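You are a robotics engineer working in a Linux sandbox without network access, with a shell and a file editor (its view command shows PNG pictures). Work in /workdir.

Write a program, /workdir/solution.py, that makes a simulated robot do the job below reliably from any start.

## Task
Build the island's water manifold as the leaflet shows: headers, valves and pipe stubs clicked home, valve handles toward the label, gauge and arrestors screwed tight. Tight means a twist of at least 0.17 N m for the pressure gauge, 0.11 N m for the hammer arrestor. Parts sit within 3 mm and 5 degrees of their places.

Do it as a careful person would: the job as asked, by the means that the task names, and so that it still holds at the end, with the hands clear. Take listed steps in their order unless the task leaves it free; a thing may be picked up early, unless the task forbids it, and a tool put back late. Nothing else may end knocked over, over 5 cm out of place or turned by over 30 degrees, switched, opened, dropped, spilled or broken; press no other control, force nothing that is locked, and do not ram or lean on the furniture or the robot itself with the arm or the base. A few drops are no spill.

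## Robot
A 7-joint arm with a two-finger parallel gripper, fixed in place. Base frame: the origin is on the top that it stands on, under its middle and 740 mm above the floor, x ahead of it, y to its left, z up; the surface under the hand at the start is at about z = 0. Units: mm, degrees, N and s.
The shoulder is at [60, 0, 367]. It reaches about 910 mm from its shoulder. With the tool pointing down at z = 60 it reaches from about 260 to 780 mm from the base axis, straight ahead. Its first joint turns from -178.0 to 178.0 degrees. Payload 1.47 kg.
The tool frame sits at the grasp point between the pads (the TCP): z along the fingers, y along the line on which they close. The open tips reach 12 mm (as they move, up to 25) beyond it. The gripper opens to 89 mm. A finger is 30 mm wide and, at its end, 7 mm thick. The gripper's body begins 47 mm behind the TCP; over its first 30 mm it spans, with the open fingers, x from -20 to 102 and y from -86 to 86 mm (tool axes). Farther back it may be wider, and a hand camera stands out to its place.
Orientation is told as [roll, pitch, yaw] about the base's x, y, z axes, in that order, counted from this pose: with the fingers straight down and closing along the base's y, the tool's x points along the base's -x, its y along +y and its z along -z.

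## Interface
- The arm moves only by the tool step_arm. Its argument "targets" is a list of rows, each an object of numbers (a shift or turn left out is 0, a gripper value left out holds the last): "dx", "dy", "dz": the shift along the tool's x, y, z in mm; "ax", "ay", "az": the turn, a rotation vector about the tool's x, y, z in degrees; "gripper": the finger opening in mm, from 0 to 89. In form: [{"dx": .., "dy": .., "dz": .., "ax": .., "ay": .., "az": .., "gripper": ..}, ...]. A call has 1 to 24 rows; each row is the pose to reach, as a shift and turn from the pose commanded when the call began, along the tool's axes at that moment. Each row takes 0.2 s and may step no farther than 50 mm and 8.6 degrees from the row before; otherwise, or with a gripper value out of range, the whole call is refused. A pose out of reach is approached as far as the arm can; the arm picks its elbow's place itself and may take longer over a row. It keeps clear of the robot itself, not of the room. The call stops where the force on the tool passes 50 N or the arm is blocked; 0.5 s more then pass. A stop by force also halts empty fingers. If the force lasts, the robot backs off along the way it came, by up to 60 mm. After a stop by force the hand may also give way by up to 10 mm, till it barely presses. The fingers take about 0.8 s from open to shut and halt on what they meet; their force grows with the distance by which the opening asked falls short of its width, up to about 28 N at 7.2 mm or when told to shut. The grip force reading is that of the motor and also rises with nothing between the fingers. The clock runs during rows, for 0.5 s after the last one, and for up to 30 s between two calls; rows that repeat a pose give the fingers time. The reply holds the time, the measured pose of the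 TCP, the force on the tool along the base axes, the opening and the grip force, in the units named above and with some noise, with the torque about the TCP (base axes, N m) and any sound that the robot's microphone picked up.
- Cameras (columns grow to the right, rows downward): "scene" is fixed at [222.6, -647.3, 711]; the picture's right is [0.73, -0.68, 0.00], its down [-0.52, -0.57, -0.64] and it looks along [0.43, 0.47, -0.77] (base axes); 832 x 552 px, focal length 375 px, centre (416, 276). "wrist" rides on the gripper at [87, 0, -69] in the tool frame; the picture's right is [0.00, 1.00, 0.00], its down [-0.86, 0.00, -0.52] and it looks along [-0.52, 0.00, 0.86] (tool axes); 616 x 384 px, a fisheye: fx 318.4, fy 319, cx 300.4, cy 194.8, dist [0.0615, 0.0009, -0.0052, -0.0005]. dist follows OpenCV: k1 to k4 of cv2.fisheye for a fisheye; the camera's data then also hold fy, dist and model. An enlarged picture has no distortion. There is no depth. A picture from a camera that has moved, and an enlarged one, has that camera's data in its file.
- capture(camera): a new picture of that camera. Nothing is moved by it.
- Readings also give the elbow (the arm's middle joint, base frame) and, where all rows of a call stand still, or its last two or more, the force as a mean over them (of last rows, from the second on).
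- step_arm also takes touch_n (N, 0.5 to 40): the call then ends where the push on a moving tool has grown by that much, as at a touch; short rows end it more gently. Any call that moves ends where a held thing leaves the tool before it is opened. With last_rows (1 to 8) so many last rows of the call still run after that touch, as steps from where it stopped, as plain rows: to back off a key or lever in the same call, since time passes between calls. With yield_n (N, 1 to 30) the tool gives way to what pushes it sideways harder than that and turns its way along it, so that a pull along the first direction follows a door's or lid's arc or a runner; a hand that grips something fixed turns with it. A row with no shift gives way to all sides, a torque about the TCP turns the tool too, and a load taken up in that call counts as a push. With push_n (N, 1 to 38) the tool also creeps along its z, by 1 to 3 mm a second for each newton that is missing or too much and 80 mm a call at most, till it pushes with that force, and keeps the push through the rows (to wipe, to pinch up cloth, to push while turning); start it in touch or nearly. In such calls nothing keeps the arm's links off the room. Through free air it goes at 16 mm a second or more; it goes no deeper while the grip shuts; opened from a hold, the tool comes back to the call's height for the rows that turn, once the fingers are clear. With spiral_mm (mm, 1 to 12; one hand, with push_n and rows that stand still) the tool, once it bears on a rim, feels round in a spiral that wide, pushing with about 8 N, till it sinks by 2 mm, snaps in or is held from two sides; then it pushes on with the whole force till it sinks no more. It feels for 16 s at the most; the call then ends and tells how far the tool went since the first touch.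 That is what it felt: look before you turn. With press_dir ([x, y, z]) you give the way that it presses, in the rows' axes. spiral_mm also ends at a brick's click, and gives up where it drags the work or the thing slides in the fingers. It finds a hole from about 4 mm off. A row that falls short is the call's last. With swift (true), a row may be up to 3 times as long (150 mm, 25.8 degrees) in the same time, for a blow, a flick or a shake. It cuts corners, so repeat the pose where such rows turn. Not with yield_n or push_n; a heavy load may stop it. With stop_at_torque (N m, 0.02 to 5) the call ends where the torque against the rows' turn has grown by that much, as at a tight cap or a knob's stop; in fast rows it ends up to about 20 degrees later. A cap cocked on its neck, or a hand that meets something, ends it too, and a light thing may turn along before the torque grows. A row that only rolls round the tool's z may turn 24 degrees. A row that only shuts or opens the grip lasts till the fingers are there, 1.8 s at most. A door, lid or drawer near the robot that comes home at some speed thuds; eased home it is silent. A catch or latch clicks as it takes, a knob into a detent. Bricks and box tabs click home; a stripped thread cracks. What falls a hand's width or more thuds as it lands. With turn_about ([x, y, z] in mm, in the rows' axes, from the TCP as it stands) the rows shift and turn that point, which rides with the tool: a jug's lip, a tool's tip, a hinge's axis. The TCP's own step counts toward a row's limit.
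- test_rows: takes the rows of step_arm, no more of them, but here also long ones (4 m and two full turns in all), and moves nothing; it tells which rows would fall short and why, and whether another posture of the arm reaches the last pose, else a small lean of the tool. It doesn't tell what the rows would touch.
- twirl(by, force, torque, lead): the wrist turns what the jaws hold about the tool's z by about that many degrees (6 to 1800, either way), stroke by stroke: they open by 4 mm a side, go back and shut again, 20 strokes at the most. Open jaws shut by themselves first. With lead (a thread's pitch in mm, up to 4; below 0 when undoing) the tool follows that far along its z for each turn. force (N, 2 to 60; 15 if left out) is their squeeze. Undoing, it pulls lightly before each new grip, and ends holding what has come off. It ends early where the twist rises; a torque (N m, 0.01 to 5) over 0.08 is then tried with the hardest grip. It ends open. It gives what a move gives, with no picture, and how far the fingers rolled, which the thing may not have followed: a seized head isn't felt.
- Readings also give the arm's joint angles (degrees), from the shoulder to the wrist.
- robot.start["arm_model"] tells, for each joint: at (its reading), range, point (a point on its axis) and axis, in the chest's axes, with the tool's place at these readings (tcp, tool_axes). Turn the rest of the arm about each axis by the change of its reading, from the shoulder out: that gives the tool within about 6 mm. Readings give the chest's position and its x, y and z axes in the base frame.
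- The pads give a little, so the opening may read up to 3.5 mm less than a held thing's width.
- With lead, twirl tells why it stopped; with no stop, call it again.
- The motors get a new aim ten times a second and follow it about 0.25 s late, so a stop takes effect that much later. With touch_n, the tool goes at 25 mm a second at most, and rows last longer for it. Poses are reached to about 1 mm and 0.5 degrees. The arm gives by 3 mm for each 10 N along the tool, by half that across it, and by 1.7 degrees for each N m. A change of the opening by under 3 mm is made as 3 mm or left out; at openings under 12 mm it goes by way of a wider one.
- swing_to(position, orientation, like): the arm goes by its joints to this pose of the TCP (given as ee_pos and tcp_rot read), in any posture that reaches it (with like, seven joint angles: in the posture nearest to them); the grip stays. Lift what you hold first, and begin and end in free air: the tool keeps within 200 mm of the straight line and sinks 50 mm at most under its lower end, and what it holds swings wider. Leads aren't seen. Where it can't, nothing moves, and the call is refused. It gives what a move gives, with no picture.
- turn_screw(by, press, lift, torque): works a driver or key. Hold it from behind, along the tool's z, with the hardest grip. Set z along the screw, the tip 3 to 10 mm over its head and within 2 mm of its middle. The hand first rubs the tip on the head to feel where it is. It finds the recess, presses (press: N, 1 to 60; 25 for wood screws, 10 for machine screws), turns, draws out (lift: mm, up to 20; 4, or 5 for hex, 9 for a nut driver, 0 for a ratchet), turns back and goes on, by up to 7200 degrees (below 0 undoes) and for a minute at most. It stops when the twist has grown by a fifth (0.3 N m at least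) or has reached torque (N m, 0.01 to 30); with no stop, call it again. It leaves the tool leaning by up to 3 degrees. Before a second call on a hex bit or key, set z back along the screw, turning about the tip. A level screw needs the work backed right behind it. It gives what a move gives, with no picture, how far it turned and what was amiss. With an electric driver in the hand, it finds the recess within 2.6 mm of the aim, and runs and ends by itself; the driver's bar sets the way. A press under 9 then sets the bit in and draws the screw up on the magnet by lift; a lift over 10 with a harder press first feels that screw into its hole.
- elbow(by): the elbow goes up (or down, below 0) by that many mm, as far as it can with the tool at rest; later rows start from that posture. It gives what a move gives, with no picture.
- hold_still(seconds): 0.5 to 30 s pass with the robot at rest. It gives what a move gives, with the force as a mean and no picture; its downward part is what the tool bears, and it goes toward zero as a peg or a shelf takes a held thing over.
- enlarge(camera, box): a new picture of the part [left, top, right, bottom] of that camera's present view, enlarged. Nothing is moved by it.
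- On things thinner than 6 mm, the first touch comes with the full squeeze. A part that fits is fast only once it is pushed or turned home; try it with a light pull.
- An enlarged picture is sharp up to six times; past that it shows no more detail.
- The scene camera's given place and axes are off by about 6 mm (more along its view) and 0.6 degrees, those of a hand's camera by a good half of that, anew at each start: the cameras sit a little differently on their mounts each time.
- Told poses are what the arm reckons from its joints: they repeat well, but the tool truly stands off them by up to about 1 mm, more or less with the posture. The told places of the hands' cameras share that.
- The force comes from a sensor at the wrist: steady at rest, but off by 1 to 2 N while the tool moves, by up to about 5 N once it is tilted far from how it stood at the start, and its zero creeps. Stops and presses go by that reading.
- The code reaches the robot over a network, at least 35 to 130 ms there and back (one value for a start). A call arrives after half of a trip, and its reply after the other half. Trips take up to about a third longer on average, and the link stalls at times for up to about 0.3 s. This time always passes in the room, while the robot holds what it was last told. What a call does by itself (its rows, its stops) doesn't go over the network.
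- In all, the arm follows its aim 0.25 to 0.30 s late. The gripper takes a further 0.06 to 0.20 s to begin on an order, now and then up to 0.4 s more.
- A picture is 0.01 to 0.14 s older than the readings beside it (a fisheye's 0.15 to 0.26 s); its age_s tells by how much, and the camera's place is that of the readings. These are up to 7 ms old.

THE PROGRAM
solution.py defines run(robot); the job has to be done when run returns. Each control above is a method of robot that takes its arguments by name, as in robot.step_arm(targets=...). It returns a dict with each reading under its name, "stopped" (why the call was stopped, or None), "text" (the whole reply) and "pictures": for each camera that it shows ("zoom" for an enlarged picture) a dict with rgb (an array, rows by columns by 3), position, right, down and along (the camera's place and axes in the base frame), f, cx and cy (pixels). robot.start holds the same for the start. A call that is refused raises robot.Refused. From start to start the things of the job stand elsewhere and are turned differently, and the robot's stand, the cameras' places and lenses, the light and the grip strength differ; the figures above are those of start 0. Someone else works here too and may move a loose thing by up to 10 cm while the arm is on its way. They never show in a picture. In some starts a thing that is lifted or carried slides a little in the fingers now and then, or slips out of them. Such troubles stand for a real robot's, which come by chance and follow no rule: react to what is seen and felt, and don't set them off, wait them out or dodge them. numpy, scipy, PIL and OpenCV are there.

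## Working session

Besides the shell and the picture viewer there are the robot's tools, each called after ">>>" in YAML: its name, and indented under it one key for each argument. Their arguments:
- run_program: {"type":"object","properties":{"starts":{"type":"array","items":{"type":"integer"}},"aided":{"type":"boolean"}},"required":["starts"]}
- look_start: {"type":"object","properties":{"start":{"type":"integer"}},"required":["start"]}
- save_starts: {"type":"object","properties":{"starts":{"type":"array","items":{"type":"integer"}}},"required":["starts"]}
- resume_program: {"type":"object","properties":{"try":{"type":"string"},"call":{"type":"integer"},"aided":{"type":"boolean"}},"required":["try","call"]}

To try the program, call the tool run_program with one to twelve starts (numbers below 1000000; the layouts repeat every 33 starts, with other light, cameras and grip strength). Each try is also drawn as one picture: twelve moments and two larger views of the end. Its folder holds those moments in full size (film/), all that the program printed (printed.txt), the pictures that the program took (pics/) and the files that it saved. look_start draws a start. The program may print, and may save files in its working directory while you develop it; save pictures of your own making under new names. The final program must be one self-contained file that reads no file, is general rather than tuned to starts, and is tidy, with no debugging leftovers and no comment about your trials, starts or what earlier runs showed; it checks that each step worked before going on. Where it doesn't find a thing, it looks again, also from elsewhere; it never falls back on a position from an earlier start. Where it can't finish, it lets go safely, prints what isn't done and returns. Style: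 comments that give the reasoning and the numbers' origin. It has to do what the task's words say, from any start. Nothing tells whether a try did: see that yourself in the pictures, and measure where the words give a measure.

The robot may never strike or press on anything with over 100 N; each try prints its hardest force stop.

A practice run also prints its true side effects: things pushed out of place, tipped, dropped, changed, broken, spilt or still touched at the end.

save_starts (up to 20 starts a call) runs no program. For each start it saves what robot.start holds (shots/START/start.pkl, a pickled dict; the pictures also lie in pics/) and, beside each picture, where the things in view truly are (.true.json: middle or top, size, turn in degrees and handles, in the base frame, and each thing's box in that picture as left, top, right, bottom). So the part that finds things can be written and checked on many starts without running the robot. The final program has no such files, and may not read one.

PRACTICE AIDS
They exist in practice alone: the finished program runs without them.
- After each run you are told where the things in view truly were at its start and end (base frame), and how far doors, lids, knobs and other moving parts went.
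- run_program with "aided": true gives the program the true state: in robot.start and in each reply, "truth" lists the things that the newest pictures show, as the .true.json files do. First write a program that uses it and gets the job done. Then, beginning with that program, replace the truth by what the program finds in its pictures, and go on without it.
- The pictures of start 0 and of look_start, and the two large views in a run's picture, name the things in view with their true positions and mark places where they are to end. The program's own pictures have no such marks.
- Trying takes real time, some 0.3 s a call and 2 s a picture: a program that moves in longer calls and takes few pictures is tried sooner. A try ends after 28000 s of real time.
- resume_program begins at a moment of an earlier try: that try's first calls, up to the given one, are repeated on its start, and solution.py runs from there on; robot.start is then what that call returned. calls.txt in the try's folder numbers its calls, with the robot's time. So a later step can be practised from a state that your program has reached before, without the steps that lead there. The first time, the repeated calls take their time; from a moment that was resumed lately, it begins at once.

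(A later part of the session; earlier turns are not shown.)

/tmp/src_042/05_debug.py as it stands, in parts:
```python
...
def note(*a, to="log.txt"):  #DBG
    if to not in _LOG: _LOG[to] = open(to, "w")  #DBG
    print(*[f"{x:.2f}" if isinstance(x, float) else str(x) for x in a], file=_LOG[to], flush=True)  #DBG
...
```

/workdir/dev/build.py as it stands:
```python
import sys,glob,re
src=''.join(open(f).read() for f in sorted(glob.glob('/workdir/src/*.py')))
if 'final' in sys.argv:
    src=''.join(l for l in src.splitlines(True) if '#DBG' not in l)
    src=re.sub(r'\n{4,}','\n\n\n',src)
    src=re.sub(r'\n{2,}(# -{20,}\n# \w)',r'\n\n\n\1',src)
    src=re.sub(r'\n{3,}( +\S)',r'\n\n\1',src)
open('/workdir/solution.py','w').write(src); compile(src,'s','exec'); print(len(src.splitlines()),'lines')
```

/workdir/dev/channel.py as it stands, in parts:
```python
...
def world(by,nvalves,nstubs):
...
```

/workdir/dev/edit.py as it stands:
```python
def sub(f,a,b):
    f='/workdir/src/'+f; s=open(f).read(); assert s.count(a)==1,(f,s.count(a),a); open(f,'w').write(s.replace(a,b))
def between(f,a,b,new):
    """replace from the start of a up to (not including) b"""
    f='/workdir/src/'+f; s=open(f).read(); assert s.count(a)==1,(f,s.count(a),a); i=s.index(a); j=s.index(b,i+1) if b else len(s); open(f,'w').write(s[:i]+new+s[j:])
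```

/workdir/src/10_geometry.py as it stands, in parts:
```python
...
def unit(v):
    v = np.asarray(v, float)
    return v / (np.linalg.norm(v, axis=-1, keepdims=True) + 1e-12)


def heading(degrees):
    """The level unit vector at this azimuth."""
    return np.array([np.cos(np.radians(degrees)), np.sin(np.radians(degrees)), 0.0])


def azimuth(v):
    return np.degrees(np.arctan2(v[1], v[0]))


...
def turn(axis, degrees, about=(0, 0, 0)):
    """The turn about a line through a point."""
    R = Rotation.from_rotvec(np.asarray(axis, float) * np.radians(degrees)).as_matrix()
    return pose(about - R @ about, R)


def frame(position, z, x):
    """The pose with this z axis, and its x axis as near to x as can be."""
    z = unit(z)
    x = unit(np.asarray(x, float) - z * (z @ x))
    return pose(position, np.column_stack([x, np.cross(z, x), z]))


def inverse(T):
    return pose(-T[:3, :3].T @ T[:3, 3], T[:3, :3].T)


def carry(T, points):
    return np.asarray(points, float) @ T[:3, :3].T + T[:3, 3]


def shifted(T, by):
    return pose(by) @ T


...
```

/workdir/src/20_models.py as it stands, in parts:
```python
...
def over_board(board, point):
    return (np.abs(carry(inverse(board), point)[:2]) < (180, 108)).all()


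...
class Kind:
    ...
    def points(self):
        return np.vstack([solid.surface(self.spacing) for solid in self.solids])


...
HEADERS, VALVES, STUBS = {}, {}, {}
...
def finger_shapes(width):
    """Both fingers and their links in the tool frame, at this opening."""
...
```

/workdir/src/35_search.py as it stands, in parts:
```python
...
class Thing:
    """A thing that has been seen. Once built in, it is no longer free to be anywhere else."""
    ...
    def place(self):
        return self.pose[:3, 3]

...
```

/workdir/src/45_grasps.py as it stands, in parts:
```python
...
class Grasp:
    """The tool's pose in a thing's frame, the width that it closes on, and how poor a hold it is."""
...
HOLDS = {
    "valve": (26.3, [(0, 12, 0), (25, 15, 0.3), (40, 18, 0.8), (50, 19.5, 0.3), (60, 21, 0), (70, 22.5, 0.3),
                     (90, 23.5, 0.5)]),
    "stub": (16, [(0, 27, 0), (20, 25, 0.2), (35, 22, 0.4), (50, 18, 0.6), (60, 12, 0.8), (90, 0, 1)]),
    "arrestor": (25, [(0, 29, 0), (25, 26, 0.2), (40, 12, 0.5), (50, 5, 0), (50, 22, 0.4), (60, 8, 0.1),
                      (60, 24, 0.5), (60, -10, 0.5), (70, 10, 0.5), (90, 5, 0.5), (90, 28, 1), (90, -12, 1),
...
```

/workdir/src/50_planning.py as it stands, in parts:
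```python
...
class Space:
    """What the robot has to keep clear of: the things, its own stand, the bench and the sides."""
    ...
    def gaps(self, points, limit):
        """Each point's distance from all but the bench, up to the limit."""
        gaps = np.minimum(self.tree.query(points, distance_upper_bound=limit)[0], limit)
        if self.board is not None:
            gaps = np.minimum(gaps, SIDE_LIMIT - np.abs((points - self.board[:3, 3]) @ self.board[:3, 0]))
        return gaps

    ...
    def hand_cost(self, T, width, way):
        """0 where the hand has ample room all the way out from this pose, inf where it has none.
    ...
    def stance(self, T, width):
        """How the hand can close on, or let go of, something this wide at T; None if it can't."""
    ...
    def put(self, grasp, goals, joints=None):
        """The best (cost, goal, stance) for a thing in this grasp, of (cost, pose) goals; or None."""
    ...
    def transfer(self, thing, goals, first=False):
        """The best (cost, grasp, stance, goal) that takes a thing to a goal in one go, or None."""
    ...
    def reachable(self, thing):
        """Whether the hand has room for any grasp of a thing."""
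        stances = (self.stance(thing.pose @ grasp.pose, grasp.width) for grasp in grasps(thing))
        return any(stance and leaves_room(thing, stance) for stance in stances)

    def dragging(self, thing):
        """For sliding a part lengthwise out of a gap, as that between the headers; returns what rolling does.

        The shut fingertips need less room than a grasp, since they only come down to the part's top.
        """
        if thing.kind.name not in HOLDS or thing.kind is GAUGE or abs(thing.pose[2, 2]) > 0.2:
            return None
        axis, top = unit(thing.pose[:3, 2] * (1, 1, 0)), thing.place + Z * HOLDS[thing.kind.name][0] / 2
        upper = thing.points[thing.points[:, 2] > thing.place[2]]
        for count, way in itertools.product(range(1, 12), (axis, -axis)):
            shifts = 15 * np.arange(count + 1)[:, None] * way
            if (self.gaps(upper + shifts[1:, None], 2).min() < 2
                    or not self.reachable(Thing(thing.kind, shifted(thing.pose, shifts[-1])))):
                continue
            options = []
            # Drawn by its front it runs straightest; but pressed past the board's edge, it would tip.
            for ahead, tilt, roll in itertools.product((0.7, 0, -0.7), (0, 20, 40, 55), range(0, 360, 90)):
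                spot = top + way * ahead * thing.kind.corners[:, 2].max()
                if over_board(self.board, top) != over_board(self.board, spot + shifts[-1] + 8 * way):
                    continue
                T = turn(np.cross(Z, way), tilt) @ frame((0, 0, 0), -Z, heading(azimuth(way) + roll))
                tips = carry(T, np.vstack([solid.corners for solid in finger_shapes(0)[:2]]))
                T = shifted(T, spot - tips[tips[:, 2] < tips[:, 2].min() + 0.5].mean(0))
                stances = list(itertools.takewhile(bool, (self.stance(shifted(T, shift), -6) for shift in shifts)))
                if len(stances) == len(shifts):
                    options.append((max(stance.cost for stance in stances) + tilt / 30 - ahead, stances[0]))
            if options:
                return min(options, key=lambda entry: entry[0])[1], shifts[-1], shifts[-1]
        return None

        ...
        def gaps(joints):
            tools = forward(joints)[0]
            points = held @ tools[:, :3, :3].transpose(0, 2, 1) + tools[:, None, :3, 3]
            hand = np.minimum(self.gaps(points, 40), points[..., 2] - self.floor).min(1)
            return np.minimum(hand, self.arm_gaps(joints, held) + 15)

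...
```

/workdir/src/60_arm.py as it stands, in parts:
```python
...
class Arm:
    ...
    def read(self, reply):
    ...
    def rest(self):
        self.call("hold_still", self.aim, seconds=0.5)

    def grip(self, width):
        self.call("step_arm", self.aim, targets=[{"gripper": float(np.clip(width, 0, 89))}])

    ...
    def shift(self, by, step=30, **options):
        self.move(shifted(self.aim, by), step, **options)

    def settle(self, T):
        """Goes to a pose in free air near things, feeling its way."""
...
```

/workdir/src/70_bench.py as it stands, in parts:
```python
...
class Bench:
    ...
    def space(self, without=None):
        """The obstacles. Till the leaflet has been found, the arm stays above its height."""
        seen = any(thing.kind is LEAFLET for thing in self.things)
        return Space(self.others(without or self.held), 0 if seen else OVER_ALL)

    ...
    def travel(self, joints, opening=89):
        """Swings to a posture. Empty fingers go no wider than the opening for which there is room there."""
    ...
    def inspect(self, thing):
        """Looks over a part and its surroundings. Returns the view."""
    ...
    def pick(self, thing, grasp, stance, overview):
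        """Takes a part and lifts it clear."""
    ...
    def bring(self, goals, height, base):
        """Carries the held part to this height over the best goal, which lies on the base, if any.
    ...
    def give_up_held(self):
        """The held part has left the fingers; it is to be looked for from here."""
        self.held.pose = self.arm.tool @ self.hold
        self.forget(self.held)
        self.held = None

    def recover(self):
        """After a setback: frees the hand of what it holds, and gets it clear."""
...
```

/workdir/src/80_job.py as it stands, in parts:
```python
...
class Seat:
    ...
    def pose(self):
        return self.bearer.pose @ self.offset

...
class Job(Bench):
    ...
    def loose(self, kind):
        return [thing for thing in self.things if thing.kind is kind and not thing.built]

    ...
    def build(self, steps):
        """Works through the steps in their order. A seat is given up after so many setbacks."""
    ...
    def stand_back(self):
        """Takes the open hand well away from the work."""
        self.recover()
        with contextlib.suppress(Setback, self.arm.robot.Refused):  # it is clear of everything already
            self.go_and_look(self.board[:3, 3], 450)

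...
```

```bash
cd /workdir && cat src/00_about.py src/05_debug.py src/20_models.py src/60_arm.py
```

```text
"""Builds the island's water manifold in the leaflet's order: headers, gauge and arrestors, valves, stubs.

All things are found in the pictures, by fitting solid models to the rims of their colours. The board
serves to calibrate both cameras. A part is looked at just before it is taken, again in the fingers
over its seat, and a last time when it is built in. A push fit counts as home only at its click, a
thread as tight only by the twist at the wrist. A step that doesn't work is a Setback: the hand gets
clear, what is missing is looked for anew, and the step is tried again.

Lengths are in mm, angles in degrees, forces in N and twists in N m. A plan's costs have no unit: an
easy grasp or posture costs under 1, and one at the edge of what can be done costs 2 to 4.
"""

import numpy as np, pickle, time, traceback, os, resource  #DBG
_LOG = {}  #DBG
np.set_printoptions(precision=1, suppress=True, linewidth=200)  #DBG
def note(*a, to="log.txt"):  #DBG
    if to not in _LOG: _LOG[to] = open(to, "w")  #DBG
    print(*[f"{x:.2f}" if isinstance(x, float) else str(x) for x in a], file=_LOG[to], flush=True)  #DBG
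_N = [0, None, None, None]  #DBG
def trace(arm, control, k, r, aim):  #DBG
    o = {a: b for a, b in k.items() if a not in ("targets", "position", "orientation", "like", "seconds", "press_dir")}  #DBG
    x = {a: str(b)[:90] for a, b in r.items() if b and (a in ("stopped", "heard") or a.startswith("out of"))}  #DBG
    note(r["t"], control, len(k.get("targets", "")) or "", o or "", arm.tool[:3, 3], "e", (arm.tool - aim)[:3, 3], "F", arm.force, "M", (arm.torque * 100).round(), "w", arm.width, "q", arm.joints.round().astype(int), x or "", to="trace.txt")  #DBG
    if x: note("   !", r["t"], control, o or "", x)  #DBG
    _N[0] = r["t"]  #DBG
def off(A, B):  #DBG
    return f"d={B[:3, 3] - A[:3, 3]} r={rotation_vector(B @ inverse(A))}"  #DBG
def record(tag, arm, views, kind, T, others, fitted, met):  #DBG
    number = lambda solids: next(i for i, k in enumerate(KINDS) if k.solids is solids)  #DBG
    pickle.dump(dict(tag=tag, t=_N[0], cams={c.name: (c.mount, c.grey) for c in (arm.wrist, arm.scene)}, kind=KINDS.index(kind), T=T, fitted=fitted, met=met, others=[(number(s), P) for s, P in others], width=arm.width, truth=_N[2], drift=_N[3], tool=arm.tool,  #DBG
                     views=[(np.array(v.picture["position"]), np.array(v.picture["along"]), v.picture["f"], int(v.picture["rgb"][::16, ::16].sum()), v.carrier, v.state) for v in views]), open("fits.pkl", "ab"))  #DBG
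def guarded(f):  #DBG
    def g(robot):  #DBG
        try: (resumed if os.path.exists("/workdir/RESUME") else f)(robot)  #DBG
        except Exception: note(traceback.format_exc()); print("CRASH", traceback.format_exc()[-300:])  #DBG
        note("END t", _N[0], "cpu", time.process_time(), "MB", resource.getrusage(0).ru_maxrss // 1024)  #DBG
    return g  #DBG
def resumed(robot):  #DBG
    path, script = open("/workdir/RESUME").read().split("\n", 1)  #DBG
    class Again:  #DBG
        start = dict(robot.hold_still(seconds=0.5), pictures={c: robot.capture(camera=c)["pictures"][c] for c in ("wrist", "scene")})  #DBG
        def __getattr__(self, name): return getattr(robot, name)  #DBG
    d, job = pickle.load(open(path, "rb")), Job(Again())  #DBG
    for c in (job.arm.wrist, job.arm.scene): c.mount, c.grey = d["cams"][c.name]  #DBG
    for i, T, built, clicked in d["things"]: job.things.append(Thing(KINDS[i], T, built)); job.things[-1].clicked = clicked  #DBG
    job.traces, steps = d["traces"], leaflet_steps(job.things[0])  #DBG
    seats = [s for qs in steps for q in qs for s in q]  #DBG
    for s, (part, done) in zip(seats, d["seats"]): s.part, s.done = part and job.things[part], done  #DBG
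    exec(script, dict(globals(), job=job, steps=steps, seats=seats, arm=job.arm))  #DBG

# ---------------------------------------------------------------------------------------------
# The shapes of the things, measured from close pictures (mm)
# ---------------------------------------------------------------------------------------------

# Board frame: origin in the middle of its top, x along the headers toward their caps, y away from
# the ISLAND WATER label. The leaflet has the cold (blue) header next to that label, both brass
# inlets at the COLD and HOT tags, and the gauge on the cold header's outer port.
BOARD_TOP = 18
ROW = {"blue": -40.4, "red": 60.1}
CLIPS = {"blue": (-88, 96), "red": (-14, 96)}
PORTS = {"blue": (-123, -53), "red": (-53,)}
SPIGOTS = {"blue": (5, 65, 125), "red": (65, 125)}
HEADER_MIDDLE = {"blue": -6, "red": 31}
HEADER_LENGTH = {"blue": 308, "red": 236}
CLIP_FLOOR = 3
TUBE_HEIGHT = 21  # of a header's axis over the foot of its collars
PORT_TOP, SPIGOT_TOP = 30, 41  # over that axis


def over_board(board, point):
    return (np.abs(carry(inverse(board), point)[:2]) < (180, 108)).all()


def board_shape():
    solids = [box("wood", (-180, 180), (-108, 108), (-BOARD_TOP, 0)),
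              box("white", (-75.3, 75.5), (-104, -79.8), (0, 0.3)),
              box("blue", (-138.3, -93), (-101.9, -81.9), (0, 0.3)),
              box("red", (-134, -89), (50.1, 70.1), (0, 0.3))]
    wall = ((27, 0), (27, 24), (23.5, 24), (20.5, 18), (20.5, 0))
    for colour, y in ROW.items():
        for x in CLIPS[colour]:
            ends = (x - 13.4, x + 13.4)
            solids.append(box("black", ends, (y - 27, y + 27), (0, 9.5)))
            solids += [Solid("black", [(end, y + side * b, h) for end in ends for b, h in wall])
                       for side in (-1, 1)]
    return solids


def header_shape(colour):
    """Origin on the tube's axis at half its length; x toward the cap, z along the spigots."""
    half, middle = HEADER_LENGTH[colour] / 2, HEADER_MIDDLE[colour]
    solids = [lathe("copper", [(12.6 - half, 14.2), (half - 10, 14.2)], axis=X),
              lathe("copper", [(half - 10, 15.2), (half, 15.2)], axis=X),
              lathe("brass", [(-half, 11), (12.6 - half, 11)], axis=X)]
    solids += [box(colour, (x - middle - 7.7, x - middle + 7.7), (-19.8, 19.8), (-TUBE_HEIGHT, 18.5))
               for x in CLIPS[colour]]
    solids += [lathe("brass", [(8, 11.8), (PORT_TOP, 11.8)], (x - middle, 0, 0)) for x in PORTS[colour]]
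    for x in SPIGOTS[colour]:
        foot = (x - middle, 0, 0)
        solids += [lathe("copper", [(8, 11), (19, 11), (22, 8)], foot),
                   lathe("copper", [(22, 7.9), (SPIGOT_TOP - 1.5, 7.9), (SPIGOT_TOP, 7)], foot)]
    return solids


def valve_shape(colour):
    """Origin in the middle; z along the bore, x toward the handle."""
    cuff = np.array([(8.3, 12), (9.8, 13.15), (28.8, 13.15), (30, 12.2)])
    return [lathe(colour, cuff), lathe(colour, cuff * [-1, 1]),
            lathe("brass", [(-8.3, 11.4), (0, 12.3), (8.3, 11.4)]),
            lathe("brass", [(9, 3.9), (18.5, 3.9)], axis=X, sides=8),
            lathe(colour, [(-14, 2.6), (-12, 4.8), (12, 4.8), (14, 2.6)], (23, 0, 0), Y, sides=8)]


def stub_shape(colour):
    """Origin in the middle; z along the pipe."""
    return [lathe(colour, [(-40, 8), (40, 8)])]


def arrestor_shape():
    """Origin in the middle; the thread is at the lower end of z."""
    return [lathe("copper", [(-29, 9), (-24, 12.5), (41, 12.5), (47, 10), (49, 6)]),
            lathe("brass", [(-38, 9.6), (-29, 9.6)]),
            lathe("brass", [(-49, 5), (-47.5, 6.4), (-38, 6.4)])]


def gauge_shape():
    """Origin in the middle; the thread is at the lower end of z, the dial at the upper."""
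    return [lathe("black", [(1.5, 25), (20, 25)]),
            lathe("plain", [(20, 25.4), (25, 25.4)]),
            lathe("white", [(25, 25.4), (25.5, 25.4)]),
            lathe("brass", [(-6.3, 5.6), (1.5, 5.6)]),
            lathe("brass", [(-14.8, 9.5), (-6.3, 9.5)]),
            lathe("brass", [(-25.5, 5), (-24, 6.3), (-14.8, 6.3)])]


def leaflet_shape():
    """Origin under the middle of the sheet's lower edge; y toward the struts behind it."""
    return [Solid("white", [(x, y + d, z) for x in (-210, 210) for y, z in ((0, 0), (146, 265))
                            for d in (0, 3)]),
            box("white", (-210, 210), (0, 193), (0, 2)),
            Solid("plain", [(x, y, z) for x in (-130, 130) for y, z in ((6, 2), (120, 205), (190, 2))])]


class Kind:
    """A kind of thing: its shape, how many there are, and the ways in which it can rest.

    A rest is its pose on a surface at z = 0, up to a shift on that surface and a turn about z.
    """

    def __init__(self, name, colour, count, solids, tips, rare_tips=(), foot=0):
        self.name, self.colour, self.count, self.solids = name, colour, count, solids
        self.corners = np.vstack([solid.corners for solid in solids])
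        self.radius = np.linalg.norm(np.ptp(self.corners, axis=0)) / 2
        self.spacing = np.clip(self.radius / 40, 3, 6)
        self.round = name in ("gauge", "arrestor", "stub")  # turning it about its z changes nothing
        # Its ends look alike, but only the lower one, as it is laid out, grips in its seat.
        self.two_ended = name in ("valve", "stub")
        self.rests = [self.resting(tip, foot) for tip in tips] + [self.resting(tip) for tip in rare_tips]
        self.usual = len(tips)
        # The rests in which it may be set down on the way.
        perches = {"header": tips, "gauge": [LYING, UPRIGHT], "stub": [UPRIGHT, LYING],
                   "valve": [tips[0], tips[0] @ END_OVER_END]}
        self.perches = [self.resting(tip) for tip in perches.get(name, tips[:1])]

    def __str__(self):
        return f"{self.colour} {self.name}".strip()

    def resting(self, tip, foot=0):
        return shifted(tip, Z * (foot - carry(tip, self.corners)[:, 2].min()))

    def points(self):
        return np.vstack([solid.surface(self.spacing) for solid in self.solids])


UPRIGHT, LYING = np.eye(4), turn(X, 90)
END_OVER_END = turn(X, 180)  # leaves a valve or a stub looking as it did
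BOARD = Kind("board", "", 1, board_shape(), [UPRIGHT])
LEAFLET = Kind("leaflet", "", 1, leaflet_shape(), [UPRIGHT])
PIPE_HOLDER = Kind("pipe holder", "", 1, [box("wood", (-125, 125), (-25, 25), (0, 30))], [UPRIGHT])
GAUGE_HOLDER = Kind("gauge holder", "", 1, [box("wood", (-100, 100), (-22, 22), (0, 24))], [UPRIGHT])
# The gauge stands on its stem, lies on its dial, leans on stem and rim, or stands on its rim.
GAUGE = Kind("gauge", "", 1, gauge_shape(), [UPRIGHT, turn(X, 180)], [turn(X, 54.5), LYING])
ARRESTOR = Kind("arrestor", "", 2, arrestor_shape(), [LYING, UPRIGHT])
HEADERS, VALVES, STUBS = {}, {}, {}
for _colour, _places in SPIGOTS.items():
    HEADERS[_colour] = Kind("header", _colour, 1, header_shape(_colour), [UPRIGHT, LYING, turn(X, -90)])
    # A valve rolls till the end of its handle's bar meets the bench, 3 degrees short of level.
    VALVES[_colour] = Kind("valve", _colour, len(_places), valve_shape(_colour),
                           [turn(Y, -3) @ LYING, UPRIGHT])
    # The floor of the holder's holes is 8 mm over the bench.
    STUBS[_colour] = Kind("stub", _colour, len(_places), stub_shape(_colour), [UPRIGHT],
                          [LYING, UPRIGHT], foot=8)
# Large things come first, since they hide, or look in part like, the small ones.
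KINDS = [BOARD, LEAFLET, *HEADERS.values(), PIPE_HOLDER, GAUGE_HOLDER, *VALVES.values(),
         *STUBS.values(), ARRESTOR, GAUGE]


def fingertip(width):
    """How far the tips reach past the TCP: they ride on 55 mm links, 12 mm out when fully open."""
    return np.sqrt(55 ** 2 - (width / 2 - 9) ** 2) - 30


@functools.cache
def finger_shapes(width):
    """Both fingers and their links in the tool frame, at this opening."""
    inner, tip = width / 2, fingertip(width)
    swing = np.arcsin((inner - 9) / 55) + np.radians(25.5)
    knuckle = (35 + 57 * np.sin(swing), -91 + 57 * np.cos(swing))
    profiles = [[(inner, tip), (inner + 7, tip), (inner + 7, tip - 8), (inner, tip - 8)],
                [(inner, tip - 8), (inner + 11, tip - 8), (inner + 14, tip - 40), (inner, tip - 40)],
                [(inner + 2, tip - 40), (inner + 17, tip - 37), (inner + 33, tip - 56), knuckle,
                 (knuckle[0], knuckle[1] - 12), (42, -98), (12, -76)]]
    return [Solid("plain", [(x, side * y, z) for x in (-15, 15) for y, z in profile])
            for profile in profiles for side in (-1, 1)]


# The gripper's body, its flange with the cable's plug, the box on its back, the camera on its arm.
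HAND_BODY = [Solid("plain", [(sx * x, sy * y, z) for sx in (-1, 1) for sy in (-1, 1)
                             for x, y, z in ((22, 40, -47), (30, 51, -80), (37, 51, -150))]),
             box("plain", (-42, 42), (-58, 42), (-190, -150)),
             box("plain", (-56, -30), (-30, 30), (-122, -78)),
             Solid("plain", [(x, y, z) for y in (-24, 24) for x, z in (
                 (66, -78), (103, -55), (119, -82), (82, -106), (30, -160), (30, -135))])]
CAMERA = frame((87, 0, -69), (-0.517, 0, 0.856), Y)
# The robot's own stand: plate, post under it, column and the pole at its back.
PLATE = box("plain", (-137, 137.5), (-131.5, 215.5), (68, 103))
STAND = [PLATE, lathe("plain", [(0, 92), (68, 92)]), lathe("plain", [(103, 66), (440, 66)], (60, 0, 0)),
         lathe("plain", [(103, 36), (900, 36)], (-100, 170, 0))]

# ---------------------------------------------------------------------------------------------
# Driving the arm
# ---------------------------------------------------------------------------------------------

class Setback(Exception):
    """A step has not worked; the hand is to get clear, and the step is to be tried afresh."""


class NoWay(Setback):
    """No route has been found; nothing has moved."""


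class Camera:
    """A camera, with what has been learnt of its true seat on its carrier and of its colour cast."""

    def __init__(self, robot, name, carrier):
        self.robot, self.name = robot, name
        self.mount, self.grey = np.eye(4), np.ones(3)
        self.lens = self.view(robot.start["pictures"][name], carrier, [])

    def view(self, picture, carrier, hiders):
        return View(picture, carrier, self.mount, self.grey, hiders)

    def look(self, carrier, hiders, point=None, radius=None):
        """The whole picture, or an enlarged one of what lies within the radius of a point."""
        if point is None:
            return self.view(self.robot.capture(camera=self.name)["pictures"][self.name], carrier, hiders)
        # The camera rides on its carrier, so the first picture's lens serves for any pose.
        lens, point = self.lens, carry(self.lens.carrier @ inverse(self.mount) @ inverse(carrier), point)
        half = np.clip(lens.focal[0] * np.arctan(radius / np.linalg.norm(point - lens.eye)), 40, lens.size[1] / 2)
        middle = np.clip(lens.pixels(point), half, lens.size - half)
        reply = self.robot.enlarge(camera=self.name, box=np.r_[middle - half, middle + half].astype(int).tolist())
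        _N[2] = reply.get("truth")  #DBG
        return self.view(reply["pictures"]["zoom"], carrier, hiders)


class Arm:
    """The robot's controls in terms of poses, with the latest readings."""

    def __init__(self, robot):
        self.robot, self.snaps = robot, 0
        self.read(robot.start)
        self.aim = self.tool  # the pose last commanded, from which rows count
        self.wrist = Camera(robot, "wrist", self.tool)
        self.scene = Camera(robot, "scene", pose(robot.start["pictures"]["scene"]["position"]))

    def read(self, reply):
        turned = Rotation.from_euler("xyz", reply["tcp_rot"], degrees=True).as_matrix()
        self.tool = pose(reply["ee_pos"], turned) @ FINGERS_DOWN
        self.joints = np.array(reply["joint angles"], float)
        self.force = np.array(reply.get("mean force") or reply["force"], float)
        self.torque, self.width = np.array(reply["torque"], float), reply["width"]
        self.stopped = reply.get("stopped")
        self.snaps += "snap" in str(reply.get("heard"))

    def call(self, control, aim, **arguments):
        reply = getattr(self.robot, control)(**arguments)
        self.read(reply)
        trace(self, control, arguments, reply, aim)  #DBG
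        # Each landing is off by some 0.4 mm of its own. Farther off, the reading is the better guide.
        self.aim = aim if self.miss(aim) < 1.3 and not self.stopped else self.tool

    def miss(self, T):
        """How far the tool is from T, in mm; a degree counts as 2 mm."""
        way = inverse(self.tool) @ T
        return max(np.linalg.norm(way[:3, 3]), 2 * np.linalg.norm(rotation_vector(way)))

    @property
    def empty(self):
        """Whether shut fingers hold nothing: on the thinnest part, a stub, they read 12 mm and more."""
        return self.width < 9

    def rest(self):
        self.call("hold_still", self.aim, seconds=0.5)

    def grip(self, width):
        self.call("step_arm", self.aim, targets=[{"gripper": float(np.clip(width, 0, 89))}])

    def step(self, ways, **options):
        """Runs rows, each given as a pose in the frame of the commanded one."""
        rows = [dict(zip(("dx", "dy", "dz", "ax", "ay", "az"), np.r_[way[:3, 3], rotation_vector(way)].tolist()))
                for way in ways]
        self.call("step_arm", self.aim @ ways[-1], targets=rows, **options)

    def move(self, T, step=30, **options):
        """Goes straight to T in rows of this length; ends early where the robot stops the call."""
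        while True:
            way, before = inverse(self.aim) @ T, self.tool
            count = int(max(np.linalg.norm(way[:3, 3]) / step, np.linalg.norm(rotation_vector(way)) / 6)) + 1
            self.step([blend(np.eye(4), way, (i + 1) / count) for i in range(min(count, 24))], **options)
            if count <= 24 or self.stopped or self.miss(before) < 2:
                return

    def shift(self, by, step=30, **options):
        self.move(shifted(self.aim, by), step, **options)

    def settle(self, T):
        """Goes to a pose in free air near things, feeling its way."""
        for _ in range(3):
            self.move(T, 5, touch_n=6)
            if self.miss(T) < 1.3:
                return
        if self.miss(T) > 3:
            raise Setback("the hand was held up on its way")

    def roll(self, angle, step, sink=0.0, **options):
        """Turns the tool about its own axis, in rows of this many degrees."""
        count = int(abs(angle) / step) + 1
        shares = np.arange(1, count + 1) / count
        self.step([pose(Z * sink * share) @ turn(Z, angle * share) for share in shares], **options)

    def load(self, change, bend):
        """Changes the force on a tool that is in touch, and offsets the bending by this much push.

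        The arm gives by 0.3 mm/N along the tool and half that across it. A push down also bends
        it away from the shoulder, by a measured 0.12 mm/N.
        """
        axes, outward = self.tool[:3, :3], unit((self.tool[:3, 3] - SHOULDER) * (1, 1, 0))
        self.shift(-axes @ ((0.15, 0.15, 0.3) * (axes.T @ change)) - 0.12 * bend * outward, 1.5)

    def bear_down(self, unloaded, limit, lowest):
        """Pushes straight down ever harder, till a snap, this force or this height of the tool.

        The tool gives way to what pushes it aside, so it follows a chamfer into its hole. Returns
        the height at which it first met resistance.
        """
        snaps, held, bent, met = self.snaps, 0, 0, lowest
        for _ in range(18):
            push = self.force - unloaded
            note("  push", push, "over lowest", self.tool[2, 3] - lowest, self.tool[:2, 3], to="fits.txt")  #DBG
            held += push[2] > limit - 4
            met = max(met, self.tool[2, 3]) if push[2] > 4 else met
            if self.snaps > snaps or held > 2 or self.tool[2, 3] < lowest:
                break
            more = min(8, limit - push[2])
            expected = push[2] + more * (push[2] > 2)
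            self.load(np.r_[-0.8 * push[:2], more], expected - bent)
            bent = expected
            if self.stopped:
                break
        return met

    def rock(self, radius):
        """Takes a tool that bears down once round a small circle, as one wiggles a tight fitting."""
        circle = [radius * min(1, k / 2, (22 - k) / 2) * heading(20 * k) for k in range(1, 23)]
        self.step([pose(self.aim[:3, :3].T @ shift) for shift in circle])

    def caught(self):
        """Whether what the fingers hold is kept from going sideways, as it is in a hole, but not on a rim.

        In free air the tool goes the whole 6 mm from side to side. In a seat it goes 3 mm at most,
        or it meets 4 N and more.
        """
        middle, across, ends = shifted(self.aim, Z), unit(self.tool[:3, 1] * (1, 1, 0)), []
        for side in (1, -1):
            self.move(shifted(middle, 3 * side * across), 1, touch_n=8)
            ends.append(np.array([self.tool[:3, 3], self.force]) @ across)
        self.move(middle, 1)
        way, change = ends[0] - ends[1]
        note("  side", way, change)  #DBG
        return way < 4 or change < -2.5

    def ease_off(self, unloaded):
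        for _ in range(2):
            if np.linalg.norm(self.force - unloaded) > 5:
                self.load(unloaded - self.force, unloaded[2] - self.force[2])

    def raise_elbow(self):
        """Rows let the elbow drift aside; with it up, the arm is in the postures that are planned with."""
        if abs(self.joints[2]) > 60:
            self.call("elbow", self.aim, by=300)

    def hop(self, joints, halvings=3):
        """With a load, swing_to refuses a path that tilts the tool much; half of it tilts less."""
        T = forward(joints)[0, 0]
        angles = Rotation.from_matrix((T @ FINGERS_DOWN)[:3, :3]).as_euler("xyz", degrees=True)
        try:
            self.call("swing_to", T, position=T[:3, 3].tolist(), orientation=angles.tolist(), like=joints.tolist())
        except self.robot.Refused as refusal:
            note("   refused", self.joints, joints, str(refusal)[:20])  #DBG
            if halvings and np.abs(joints - self.joints).max() > 8 and allowed((self.joints + joints)[None] / 2)[0]:
                self.hop((self.joints + joints) / 2, halvings - 1)
                self.hop(joints, halvings - 1)
            else:
                self.move(T)
        if "left the tool" in str(self.stopped):
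            raise Setback("the part slipped out of the fingers")
        if self.miss(T) > 25:
            raise Setback("the arm did not get where it was sent")

    def follow(self, route, holding):
        """Goes through these postures in hops that are short enough to keep to the planned path."""
        width = self.width
        for end in route:
            start = self.joints
            count = int(np.abs(end - start).max() / (35 if holding else 50)) + 1
            for joints in np.linspace(start, end, count + 1)[1:]:
                if np.abs(joints - self.joints).max() > 1.5 and joints[1] > -34:
                    self.hop(joints)
                if holding and self.width < width - 6:
                    raise Setback("the part slipped out of the fingers")

    def look(self, point=None, radius=None):
        """A view from the wrist."""
        self.rest()  # the fisheye's picture is up to 0.26 s old
        hiders = [(finger_shapes(round(self.width)) + HAND_BODY[:1], self.tool), (STAND, np.eye(4))]
        view = self.wrist.look(self.tool, hiders, point, radius); view.state = ("wrist", self.tool, round(self.width), self.joints); return view  #DBG
        return self.wrist.look(self.tool, hiders, point, radius)

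    def look_from_afar(self, point, radius):
        """A view from the fixed camera, in which the arm may be in the way."""
        _, forearm, wrist = forward(self.joints)[:, 0]
        hiders = [(finger_shapes(round(self.width)) + HAND_BODY, self.tool), (FOREARM_SHAPE, forearm),
                  (WRIST_SHAPE, wrist), (STAND, np.eye(4))]
        view = self.scene.look(self.scene.lens.carrier, hiders, point, radius); view.state = ("scene", self.tool, round(self.width), self.joints); return view  #DBG
        return self.scene.look(self.scene.lens.carrier, hiders, point, radius)
```

```bash
cd /workdir && export OMP_NUM_THREADS=1 OPENBLAS_NUM_THREADS=1 && cat > /tmp/dr.py <<'EOF'
import sys
sys.argv=['x']
exec(open('/workdir/dev/channel.py').read().split("if __name__")[0])
board,things=world(-260,5,1)
kind=STUBS['blue']
for x,y in ((70,1),(70,18),(35,1),(0,1)):
    thing=Thing(kind,board.pose@pose((x,y,0))@turn(Z,90)@kind.rests[1]); self=Space(things)
    print('x',x,y,'axis',thing.pose[:3,2], 'reach',self.reachable(thing))
    axis, top = unit(thing.pose[:3, 2] * (1, 1, 0)), thing.place + Z * HOLDS[thing.kind.name][0] / 2
    upper = thing.points[thing.points[:, 2] > thing.place[2]]
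    for count, way in itertools.product(range(1, 12), (axis, -axis)):
        shifts = 15 * np.arange(count + 1)[:, None] * way
        g=self.gaps(upper + shifts[1:, None], 2).min()
        if g<2: print(' ',count,way@board.pose[:3,0],'gap',g); continue
        if not self.reachable(Thing(thing.kind, shifted(thing.pose, shifts[-1]))): continue
        res=[]
        for ahead, tilt, roll in itertools.product((0.7, 0, -0.7), (0, 20, 40, 55), range(0, 360, 90)):
            spot = top + way * ahead * thing.kind.corners[:, 2].max()
            if over_board(self.board, top) != over_board(self.board, spot + shifts[-1] + 8 * way): continue
            T = turn(np.cross(Z, way), tilt) @ frame((0, 0, 0), -Z, heading(azimuth(way) + roll))
            tips = carry(T, np.vstack([solid.corners for solid in finger_shapes(0)[:2]]))
            T = shifted(T, spot - tips[tips[:, 2] < tips[:, 2].min() + 0.5].mean(0))
            res.append((ahead,tilt,roll,''.join('o' if self.hand_cost(shifted(T,s),0,unit(Z-T[:3,1]*T[2,1]))<np.inf else 'x' for s in shifts),''.join('o' if self.stance(shifted(T,s),-6) else 'x' for s in shifts)))
        print(' ',count,way@board.pose[:3,0],[r for r in res if 'o' in r[3]][:12])
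        break
EOF
time dev/py /tmp/dr.py
```

```text
x 70 1 axis [ 0.00000000e+00 -1.00000000e+00  2.22044605e-16] reach False
  2 0.9999999999989999 [(0.7, 40, 90, 'xxo', 'xxo'), (0.7, 40, 270, 'xxo', 'xxo'), (0.7, 55, 0, 'xxo', 'xxo'), (0.7, 55, 90, 'xxo', 'xxx'), (0.7, 55, 180, 'xxo', 'xxo'), (0.7, 55, 270, 'xxo', 'xxx')]
x 70 18 axis [ 0.00000000e+00 -1.00000000e+00  2.22044605e-16] reach False
  2 0.9999999999989999 [(0.7, 55, 90, 'xxo', 'xxx'), (0.7, 55, 270, 'xxo', 'xxx')]
x 35 1 axis [ 0.00000000e+00 -1.00000000e+00  2.22044605e-16] reach False
  5 0.9999999999989999 [(0.7, 40, 0, 'xxxxxo', 'xxxxxo'), (0.7, 40, 90, 'xxxxoo', 'xxxxoo'), (0.7, 40, 180, 'xxxxxo', 'xxxxxo'), (0.7, 40, 270, 'xxxxoo', 'xxxxoo'), (0.7, 55, 0, 'xxxxoo', 'xxxxoo'), (0.7, 55, 90, 'xxxxoo', 'xxxxox'), (0.7, 55, 180, 'xxxxoo', 'xxxxoo'), (0.7, 55, 270, 'xxxxoo', 'xxxxox')]
x 0 1 axis [ 0.00000000e+00 -1.00000000e+00  2.22044605e-16] reach False
  7 0.9999999999989999 [(0.7, 20, 90, 'xxxxxxxo', 'xxxxxxxo'), (0.7, 20, 270, 'xxxxxxxo', 'xxxxxxxo'), (0.7, 40, 90, 'xxxxxxxo', 'xxxxxxxo'), (0.7, 40, 270, 'xxxxxxxo', 'xxxxxxxo'), (0.7, 55, 0, 'xxxxxxxo', 'xxxxxxxo'), (0.7, 55, 90, 'xxxxxxoo', 'xxxxxxox'), (0.7, 55, 180, 'xxxxxxxo', 'xxxxxxxo'), (0.7, 55, 270, 'xxxxxxoo', 'xxxxxxox')]
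real	0m24.833s
user	0m24.656s
sys	0m0.080s
```

```bash
cd /workdir && export OMP_NUM_THREADS=1 OPENBLAS_NUM_THREADS=1 && cat > /tmp/e.py <<'EOF'
from edit import *
sub('50_planning.py','''            # Drawn by its front it runs straightest; but pressed past the board's edge, it would tip.
            for ahead, tilt, roll in itertools.product((0.7, 0, -0.7), (0, 20, 40, 55), range(0, 360, 90)):
                spot = top + way * ahead * thing.kind.corners[:, 2].max()
''','''            # Drawn by its front it runs straightest; but pressed past the board's edge, it would tip.
            # Where the tips' 30 mm lie across it, they need not bear on it with their middle.
            hands = [(0, 0), (180, 0), *itertools.product((90, 270), (0, -9, 9))]
            for ahead, tilt, (roll, aside) in itertools.product((0.7, 0, -0.7), (0, 20, 40, 55), hands):
                spot = top + way * ahead * thing.kind.corners[:, 2].max() + np.cross(Z, way) * aside
''')
sub('50_planning.py','''options.append((max(stance.cost for stance in stances) + tilt / 30 - ahead, stances[0]))''','''cost = max(stance.cost for stance in stances) + tilt / 30 + abs(aside) / 20 - ahead
                    options.append((cost, stances[0]))''')
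EOF
dev/py /tmp/e.py && (dev/py dev/channel.py -260 > /tmp/ch1.txt & dev/py dev/channel.py 100 > /tmp/ch2.txt; wait); cat /tmp/ch1.txt /tmp/ch2.txt
```

```text
blue stub 5 0 | x0: d105/0 d105/0 | x35: d75/0 d75/0 | x70: d30/0 d30/0 | x104: G G | x135: G G (42s)
blue stub 5 1 | x0: - - | x35: d75/0 d75/0 | x70: d30/0 d30/0 | x104: G G | x135: G G (46s)
blue stub 5 2 | x0: - - | x35: - - | x70: - - | x104: G G | x135: G G (68s)
red stub 5 3 | x0: - - | x35: - - | x70: - - | x104: G d15/20 | x135: G G (69s)
red stub 5 4 | x0: - - | x35: - - | x70: - - | x104: G d15/20 | x135: G G (69s)
blue valve 2 0 | x0: d15/0 | x35: G | x70: G | x104: G | x135: G (2s)
red valve 4 0 | x0: - | x35: - | x70: d-60/0 | x104: G | x135: G (12s)
blue stub 5 0 | x0: d105/0 d105/0 | x35: d75/0 d75/0 | x70: d30/55 d30/55 | x104: G G | x135: G G (42s)
blue stub 5 1 | x0: - - | x35: d75/0 d75/0 | x70: d30/55 d30/55 | x104: G G | x135: G G (46s)
blue stub 5 2 | x0: - - | x35: - - | x70: d30/55 d30/55 | x104: G G | x135: G G (52s)
red stub 5 3 | x0: - - | x35: - - | x70: d30/55 d45/55 | x104: G d15/55 | x135: G G (55s)
red stub 5 4 | x0: - - | x35: - - | x70: d30/55 d45/55 | x104: G d15/55 | x135: G G (54s)
blue valve 2 0 | x0: d15/20 | x35: G | x70: G | x104: G | x135: G (3s)
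red valve 4 0 | x0: - | x35: - | x70: d-60/0 | x104: G | x135: G (13s)
```

```bash
cd /workdir && python3 dev/build.py && ls RESUME 2>/dev/null; python3 -c "import ast;ast.parse(open('solution.py').read())"
```

```text
2791 lines
```

>>> run_program:
  starts: [135312]

```text
start 135312: the program ran to its end; ended at 1980 s after 1275 calls; force stops 1, the hardest at 50 N; side effects: none; picture: runs/050_start135312/film.png
truly, at the start (base frame, mm): cold header middle [294.0, 7.0, 31.0], turned -2.0 degrees; hot header middle [330.0, 89.0, 31.0], turned -8.0 degrees; hammer arrestor middle [253.0, -23.0, 12.0], turned -92.0 degrees; hammer arrestor middle [274.0, 265.0, 13.0], turned 131.0 degrees; pressure gauge middle [445.0, -132.0, 26.0], turned 97.0 degrees; blue valve middle [198.0, -511.0, 13.0], turned 178.0 degrees; blue valve middle [485.0, -578.0, 13.0], turned -124.0 degrees; blue valve middle [50.0, -645.0, 13.0], turned -77.0 degrees; red valve middle [59.0, -565.0, 13.0], turned -177.0 degrees; red valve middle [401.0, -401.0, 13.0], turned -84.0 degrees; blue pipe stub middle [256.0, -677.0, 48.0], turned -94.0 degrees; blue pipe stub middle [355.0, -685.0, 48.0], turned -94.0 degrees; blue pipe stub middle [455.0, -692.0, 48.0], turned -94.0 degrees; red pipe stub middle [306.0, -681.0, 48.0], turned -94.0 degrees; red pipe stub middle [405.0, -688.0, 48.0], turned -94.0 degrees
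truly, at the end (base frame, mm): cold header middle [215.0, -254.0, 52.0], turned -90.0 degrees; hot header middle [315.0, -290.0, 52.0], turned -90.0 degrees; hammer arrestor middle [215.0, -207.0, 109.0], turned 47.0 degrees; hammer arrestor middle [315.0, -207.0, 109.0], turned -54.0 degrees; pressure gauge middle [215.0, -137.0, 86.0], turned -150.0 degrees; blue valve middle [207.0, -265.0, 93.0], turned -89.0 degrees; blue valve middle [207.0, -385.0, 93.0], turned -90.0 degrees; blue valve middle [207.0, -325.0, 93.0], turned -91.0 degrees; red valve middle [307.0, -325.0, 93.0], turned -91.0 degrees; red valve middle [307.0, -385.0, 93.0], turned -91.0 degrees; blue pipe stub middle [215.0, -325.0, 143.0], turned 146.0 degrees; blue pipe stub middle [215.0, -384.0, 143.0], turned 121.0 degrees; blue pipe stub middle [215.0, -265.0, 143.0], turned 82.0 degrees; red pipe stub middle [315.0, -325.0, 143.0], turned 156.0 degrees; red pipe stub middle [315.0, -384.0, 143.0], turned 119.0 degrees; manifold leaflet middle [571.0, -308.0, 133.0], turned -90.0 degrees
The manifold is built.
```

```bash
cd /workdir && dev/sb 050; ls runs/050_start135312 | head -50; grep -n "DONE\|SETBACK\|plan " runs/050_start135312/log.txt | tail -50; cat dev/sb
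```

```text
== 050_start135312 END t 1980.30 cpu 268.16 MB 537
calls.txt
film
film.png
fits.pkl
fits.txt
log.txt
pics
printed.txt
solution.py
state_1008.3.pkl
state_1081.6.pkl
state_1159.0.pkl
state_1292.1.pkl
state_1339.0.pkl
state_1421.7.pkl
state_1511.1.pkl
state_1608.8.pkl
state_1703.6.pkl
state_1806.6.pkl
state_1899.2.pkl
state_1909.7.pkl
state_1916.3.pkl
state_1928.1.pkl
state_1951.4.pkl
state_198.4.pkl
state_304.6.pkl
state_474.3.pkl
state_527.8.pkl
state_703.0.pkl
state_86.2.pkl
state_892.5.pkl
things.pkl
trace.txt
67:plan red header [330.1  89.8  21. ] 0.78 t 97.20
81:DONE red header t 198.40 cpu 61.61
82:plan blue header [292.1   8.1  21. ] 2.22 t 202.90
95:DONE blue header t 304.60 cpu 68.32
96:plan arrestor [272.3 265.2  12.4] 1.46 t 312.80
118:DONE arrestor t 474.30 cpu 75.23
119:plan gauge [ 442.8 -131.1   25.5] None t 483.00
126:plan gauge [461.7  91.5  25.4] 1.52 t 536.80
150:DONE gauge t 703.00 cpu 89.69
151:plan arrestor [250.7 -21.2  12.4] 1.09 t 717.30
177:DONE arrestor t 892.50 cpu 102.22
178:plan blue valve [ 189.  -510.4   13.2] 1.02 t 901.70
194:DONE blue valve t 1008.30 cpu 111.43
195:plan blue valve [  51.8 -650.4   13.2] 0.78 t 1012.60
205:DONE blue valve t 1081.60 cpu 114.44
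206:plan red valve [  50.8 -563.1   13.2] 0.90 t 1085.80
218:DONE red valve t 1159.00 cpu 122.67
219:plan red valve [ 399.8 -407.    13.2] 1.83 t 1164.00
235:DONE red valve t 1292.10 cpu 135.25
236:plan blue valve [ 479.7 -582.5   13.2] None t 1298.90
243:plan blue valve [  15.1 -538.3   13.2] 0.65 t 1343.40
254:DONE blue valve t 1421.70 cpu 144.71
255:plan blue stub [ 455.3 -690.    48. ] 1.20 t 1434.80
267:DONE blue stub t 1511.10 cpu 161.60
268:plan blue stub [ 255.4 -674.6   48. ] 0.80 t 1529.30
280:DONE blue stub t 1608.80 cpu 188.15
281:plan blue stub [ 355.1 -682.    48. ] 0.75 t 1624.40
294:DONE blue stub t 1703.60 cpu 211.43
295:plan red stub [ 304.9 -678.3   48. ] 0.73 t 1722.40
307:DONE red stub t 1806.60 cpu 241.30
308:plan red stub [ 405.5 -686.9   48. ] 0.73 t 1818.60
321:DONE red stub t 1899.20 cpu 257.18
326:DONE blue stub t 1909.70 cpu 258.37
331:DONE blue stub t 1916.30 cpu 259.65
337:DONE blue stub t 1928.10 cpu 262.46
342:DONE red stub t 1951.40 cpu 264.94
348:DONE red stub t 1972.50 cpu 268.00
#!/bin/bash
for d in /workdir/runs/$1_*; do echo "== ${d##*/} $(grep END $d/log.txt)"; grep -e SETBACK -e 'lost sight' -e 'recover' -e Traceback -e blocked $d/log.txt | cut -c1-140; done
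```

```bash
cd /workdir && grep -n -E " (1421\.7|1511\.1|1608\.8|1703\.6) " runs/050_start135312/calls.txt | head; sed -n 1,3p runs/050_start135312/calls.txt; grep -E "142[0-3]\.|151[0-2]\." runs/050_start135312/calls.txt | cut -c1-150; sed -n 1215,1232p runs/049_start135312/calls.txt | cut -c1-170
```

```text
942:942 1421.7 s hold_still
997:997 1511.1 s hold_still
1049:1049 1608.8 s hold_still
1103:1103 1703.6 s hold_still
1 1.5 s step_arm
2 3.3 s swing_to
3 5.2 s swing_to
941 1420.6 s swing_to
942 1421.7 s hold_still
943 1421.8 s enlarge
996 1510.0 s swing_to
997 1511.1 s hold_still
998 1511.2 s enlarge
1215 1878.9 s step_arm
1216 1880.2 s step_arm
1217 1882.3 s step_arm
1218 1883.5 s step_arm
1219 1885.7 s swing_to
1220 1887.2 s swing_to
1221 1888.8 s swing_to
1222 1890.2 s swing_to
1223 1891.6 s step_arm
1224 1892.9 s swing_to
1225 1894.6 s step_arm
1226 1895.7 s hold_still
1227 1895.8 s enlarge
1228 1897.7 s step_arm
1229 1899.2 s swing_to
1230 1900.8 s swing_to
1231 1902.0 s step_arm
1232 1904.5 s step_arm
```

```bash
cd /workdir && cat > RESUME <<'EOF'
/workdir/runs/050_start135312/state_1511.1.pkl
stub = job.loose(STUBS['blue'])[0]
view = job.inspect(stub)
goal = job.board @ pose((5, 5, 4)) @ turn(Y, 22) @ pose(Z * 40)
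goals = [(0, goal @ turn(Z, s)) for s in range(0, 360, 10)]
plan = job.space(stub).transfer(stub, goals)
note("stage", plan and plan[0])
job.pick(stub, plan[1], plan[2], view)
_, stance, T = job.bring(goals, 35, None)
arm.settle(T)
arm.grip(stance.opening)
arm.rest()
arm.shift(stance.way * 70, 8, touch_n=12)
job.give_up_held()
job.recover()
job.build(steps)
job.stand_back()
print([s.done for s in seats])
EOF
```

```text
(no output)
```

>>> resume_program:
  try: "050_start135312"
  call: 998

```text
start 135312: the program ran to its end; ended at 1554 s after 28 calls; force stops 1, the hardest at 50 N; side effects: water stub1 is still touched; picture: runs/051_start135312/film.png
truly, at the start (base frame, mm): cold header middle [294.0, 7.0, 31.0], turned -2.0 degrees; hot header middle [330.0, 89.0, 31.0], turned -8.0 degrees; hammer arrestor middle [253.0, -23.0, 12.0], turned -92.0 degrees; hammer arrestor middle [274.0, 265.0, 13.0], turned 131.0 degrees; pressure gauge middle [445.0, -132.0, 26.0], turned 97.0 degrees; blue valve middle [198.0, -511.0, 13.0], turned 178.0 degrees; blue valve middle [485.0, -578.0, 13.0], turned -124.0 degrees; blue valve middle [50.0, -645.0, 13.0], turned -77.0 degrees; red valve middle [59.0, -565.0, 13.0], turned -177.0 degrees; red valve middle [401.0, -401.0, 13.0], turned -84.0 degrees; blue pipe stub middle [256.0, -677.0, 48.0], turned -94.0 degrees; blue pipe stub middle [355.0, -685.0, 48.0], turned -94.0 degrees; blue pipe stub middle [455.0, -692.0, 48.0], turned -94.0 degrees; red pipe stub middle [306.0, -681.0, 48.0], turned -94.0 degrees; red pipe stub middle [405.0, -688.0, 48.0], turned -94.0 degrees
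truly, at the end (base frame, mm): cold header middle [215.0, -254.0, 52.0], turned -90.0 degrees; hot header middle [315.0, -290.0, 52.0], turned -90.0 degrees; hammer arrestor middle [215.0, -207.0, 109.0], turned 47.0 degrees; hammer arrestor middle [315.0, -207.0, 109.0], turned -54.0 degrees; pressure gauge middle [215.0, -137.0, 86.0], turned -150.0 degrees; blue valve middle [207.0, -265.0, 93.0], turned -89.0 degrees; blue valve middle [208.0, -385.0, 93.0], turned -90.0 degrees; blue valve middle [207.0, -325.0, 94.0], turned -91.0 degrees; red valve middle [307.0, -325.0, 93.0], turned -91.0 degrees; red valve middle [307.0, -385.0, 93.0], turned -91.0 degrees; blue pipe stub middle [261.0, -279.0, 94.0], turned 45.0 degrees; blue pipe stub middle [355.0, -685.0, 48.0], turned -94.0 degrees; red pipe stub middle [306.0, -681.0, 48.0], turned -94.0 degrees; red pipe stub middle [405.0, -688.0, 48.0], turned -94.0 degrees; manifold leaflet middle [571.0, -308.0, 133.0], turned -90.0 degrees; pipe holder middle [355.0, -685.0, 15.0], turned -94.0 degrees
CRASH tion.py", line 2218, in bring
    self.check_hold(drift, base is not None)
    ~~~~~~~~~~~~~~~^^^^^^^^^^^^^^^^^^^^^^^^^
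  File "solution.py", line 2196, in check_hold
    raise Setback(f"the {kind} can't be made out in the fingers")
<run_path>.Setback: the blue stub can't be made out in the fingers
```

```bash
cd /workdir && cat > RESUME <<'EOF'
/workdir/runs/050_start135312/state_1511.1.pkl
stub = job.loose(STUBS['blue'])[0]
view = job.inspect(stub)
goal = job.board @ pose((5, 5, 4)) @ turn(Y, 22) @ pose(Z * 40)
goals = [(0, goal @ turn(Z, s)) for s in range(0, 360, 10)]
plan = job.space(stub).transfer(stub, goals)
note("stage", plan and plan[0])
job.pick(stub, plan[1], plan[2], view)
_, goal, stance = job.space().put(Grasp(inverse(job.hold), 16, 0), goals, arm.joints)
job.travel(stance.joints)
arm.settle(stance.tool)
arm.grip(stance.opening)
arm.rest()
arm.shift(stance.way * 70, 8, touch_n=12)
job.give_up_held()
job.recover()
job.build(steps)
job.stand_back()
print([s.done for s in seats])
EOF
```

```text
(no output)
```

>>> resume_program:
  try: "050_start135312"
  call: 998

```text
start 135312: the program ran to its end; ended at 2063 s after 284 calls; force stops 0; side effects: none; picture: runs/052_start135312/film.png
truly, at the start (base frame, mm): cold header middle [294.0, 7.0, 31.0], turned -2.0 degrees; hot header middle [330.0, 89.0, 31.0], turned -8.0 degrees; hammer arrestor middle [253.0, -23.0, 12.0], turned -92.0 degrees; hammer arrestor middle [274.0, 265.0, 13.0], turned 131.0 degrees; pressure gauge middle [445.0, -132.0, 26.0], turned 97.0 degrees; blue valve middle [198.0, -511.0, 13.0], turned 178.0 degrees; blue valve middle [485.0, -578.0, 13.0], turned -124.0 degrees; blue valve middle [50.0, -645.0, 13.0], turned -77.0 degrees; red valve middle [59.0, -565.0, 13.0], turned -177.0 degrees; red valve middle [401.0, -401.0, 13.0], turned -84.0 degrees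; blue pipe stub middle [256.0, -677.0, 48.0], turned -94.0 degrees; blue pipe stub middle [355.0, -685.0, 48.0], turned -94.0 degrees; blue pipe stub middle [455.0, -692.0, 48.0], turned -94.0 degrees; red pipe stub middle [306.0, -681.0, 48.0], turned -94.0 degrees; red pipe stub middle [405.0, -688.0, 48.0], turned -94.0 degrees
truly, at the end (base frame, mm): cold header middle [215.0, -254.0, 52.0], turned -90.0 degrees; hot header middle [315.0, -290.0, 52.0], turned -90.0 degrees; hammer arrestor middle [215.0, -207.0, 109.0], turned 47.0 degrees; hammer arrestor middle [315.0, -207.0, 109.0], turned -54.0 degrees; pressure gauge middle [215.0, -137.0, 86.0], turned -150.0 degrees; blue valve middle [207.0, -265.0, 93.0], turned -89.0 degrees; blue valve middle [207.0, -385.0, 93.0], turned -90.0 degrees; blue valve middle [207.0, -325.0, 93.0], turned -91.0 degrees; red valve middle [307.0, -325.0, 93.0], turned -91.0 degrees; red valve middle [307.0, -385.0, 93.0], turned -91.0 degrees; blue pipe stub middle [256.0, -307.0, 26.0], turned -6.0 degrees; blue pipe stub middle [215.0, -384.0, 143.0], turned 101.0 degrees; blue pipe stub middle [215.0, -265.0, 143.0], turned 82.0 degrees; red pipe stub middle [315.0, -325.0, 143.0], turned 166.0 degrees; red pipe stub middle [315.0, -384.0, 143.0], turned 128.0 degrees; manifold leaflet middle [571.0, -308.0, 133.0], turned -90.0 degrees
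[True, True, True, True, True, True, True, True, True, True, True, False, True, True, True]
```

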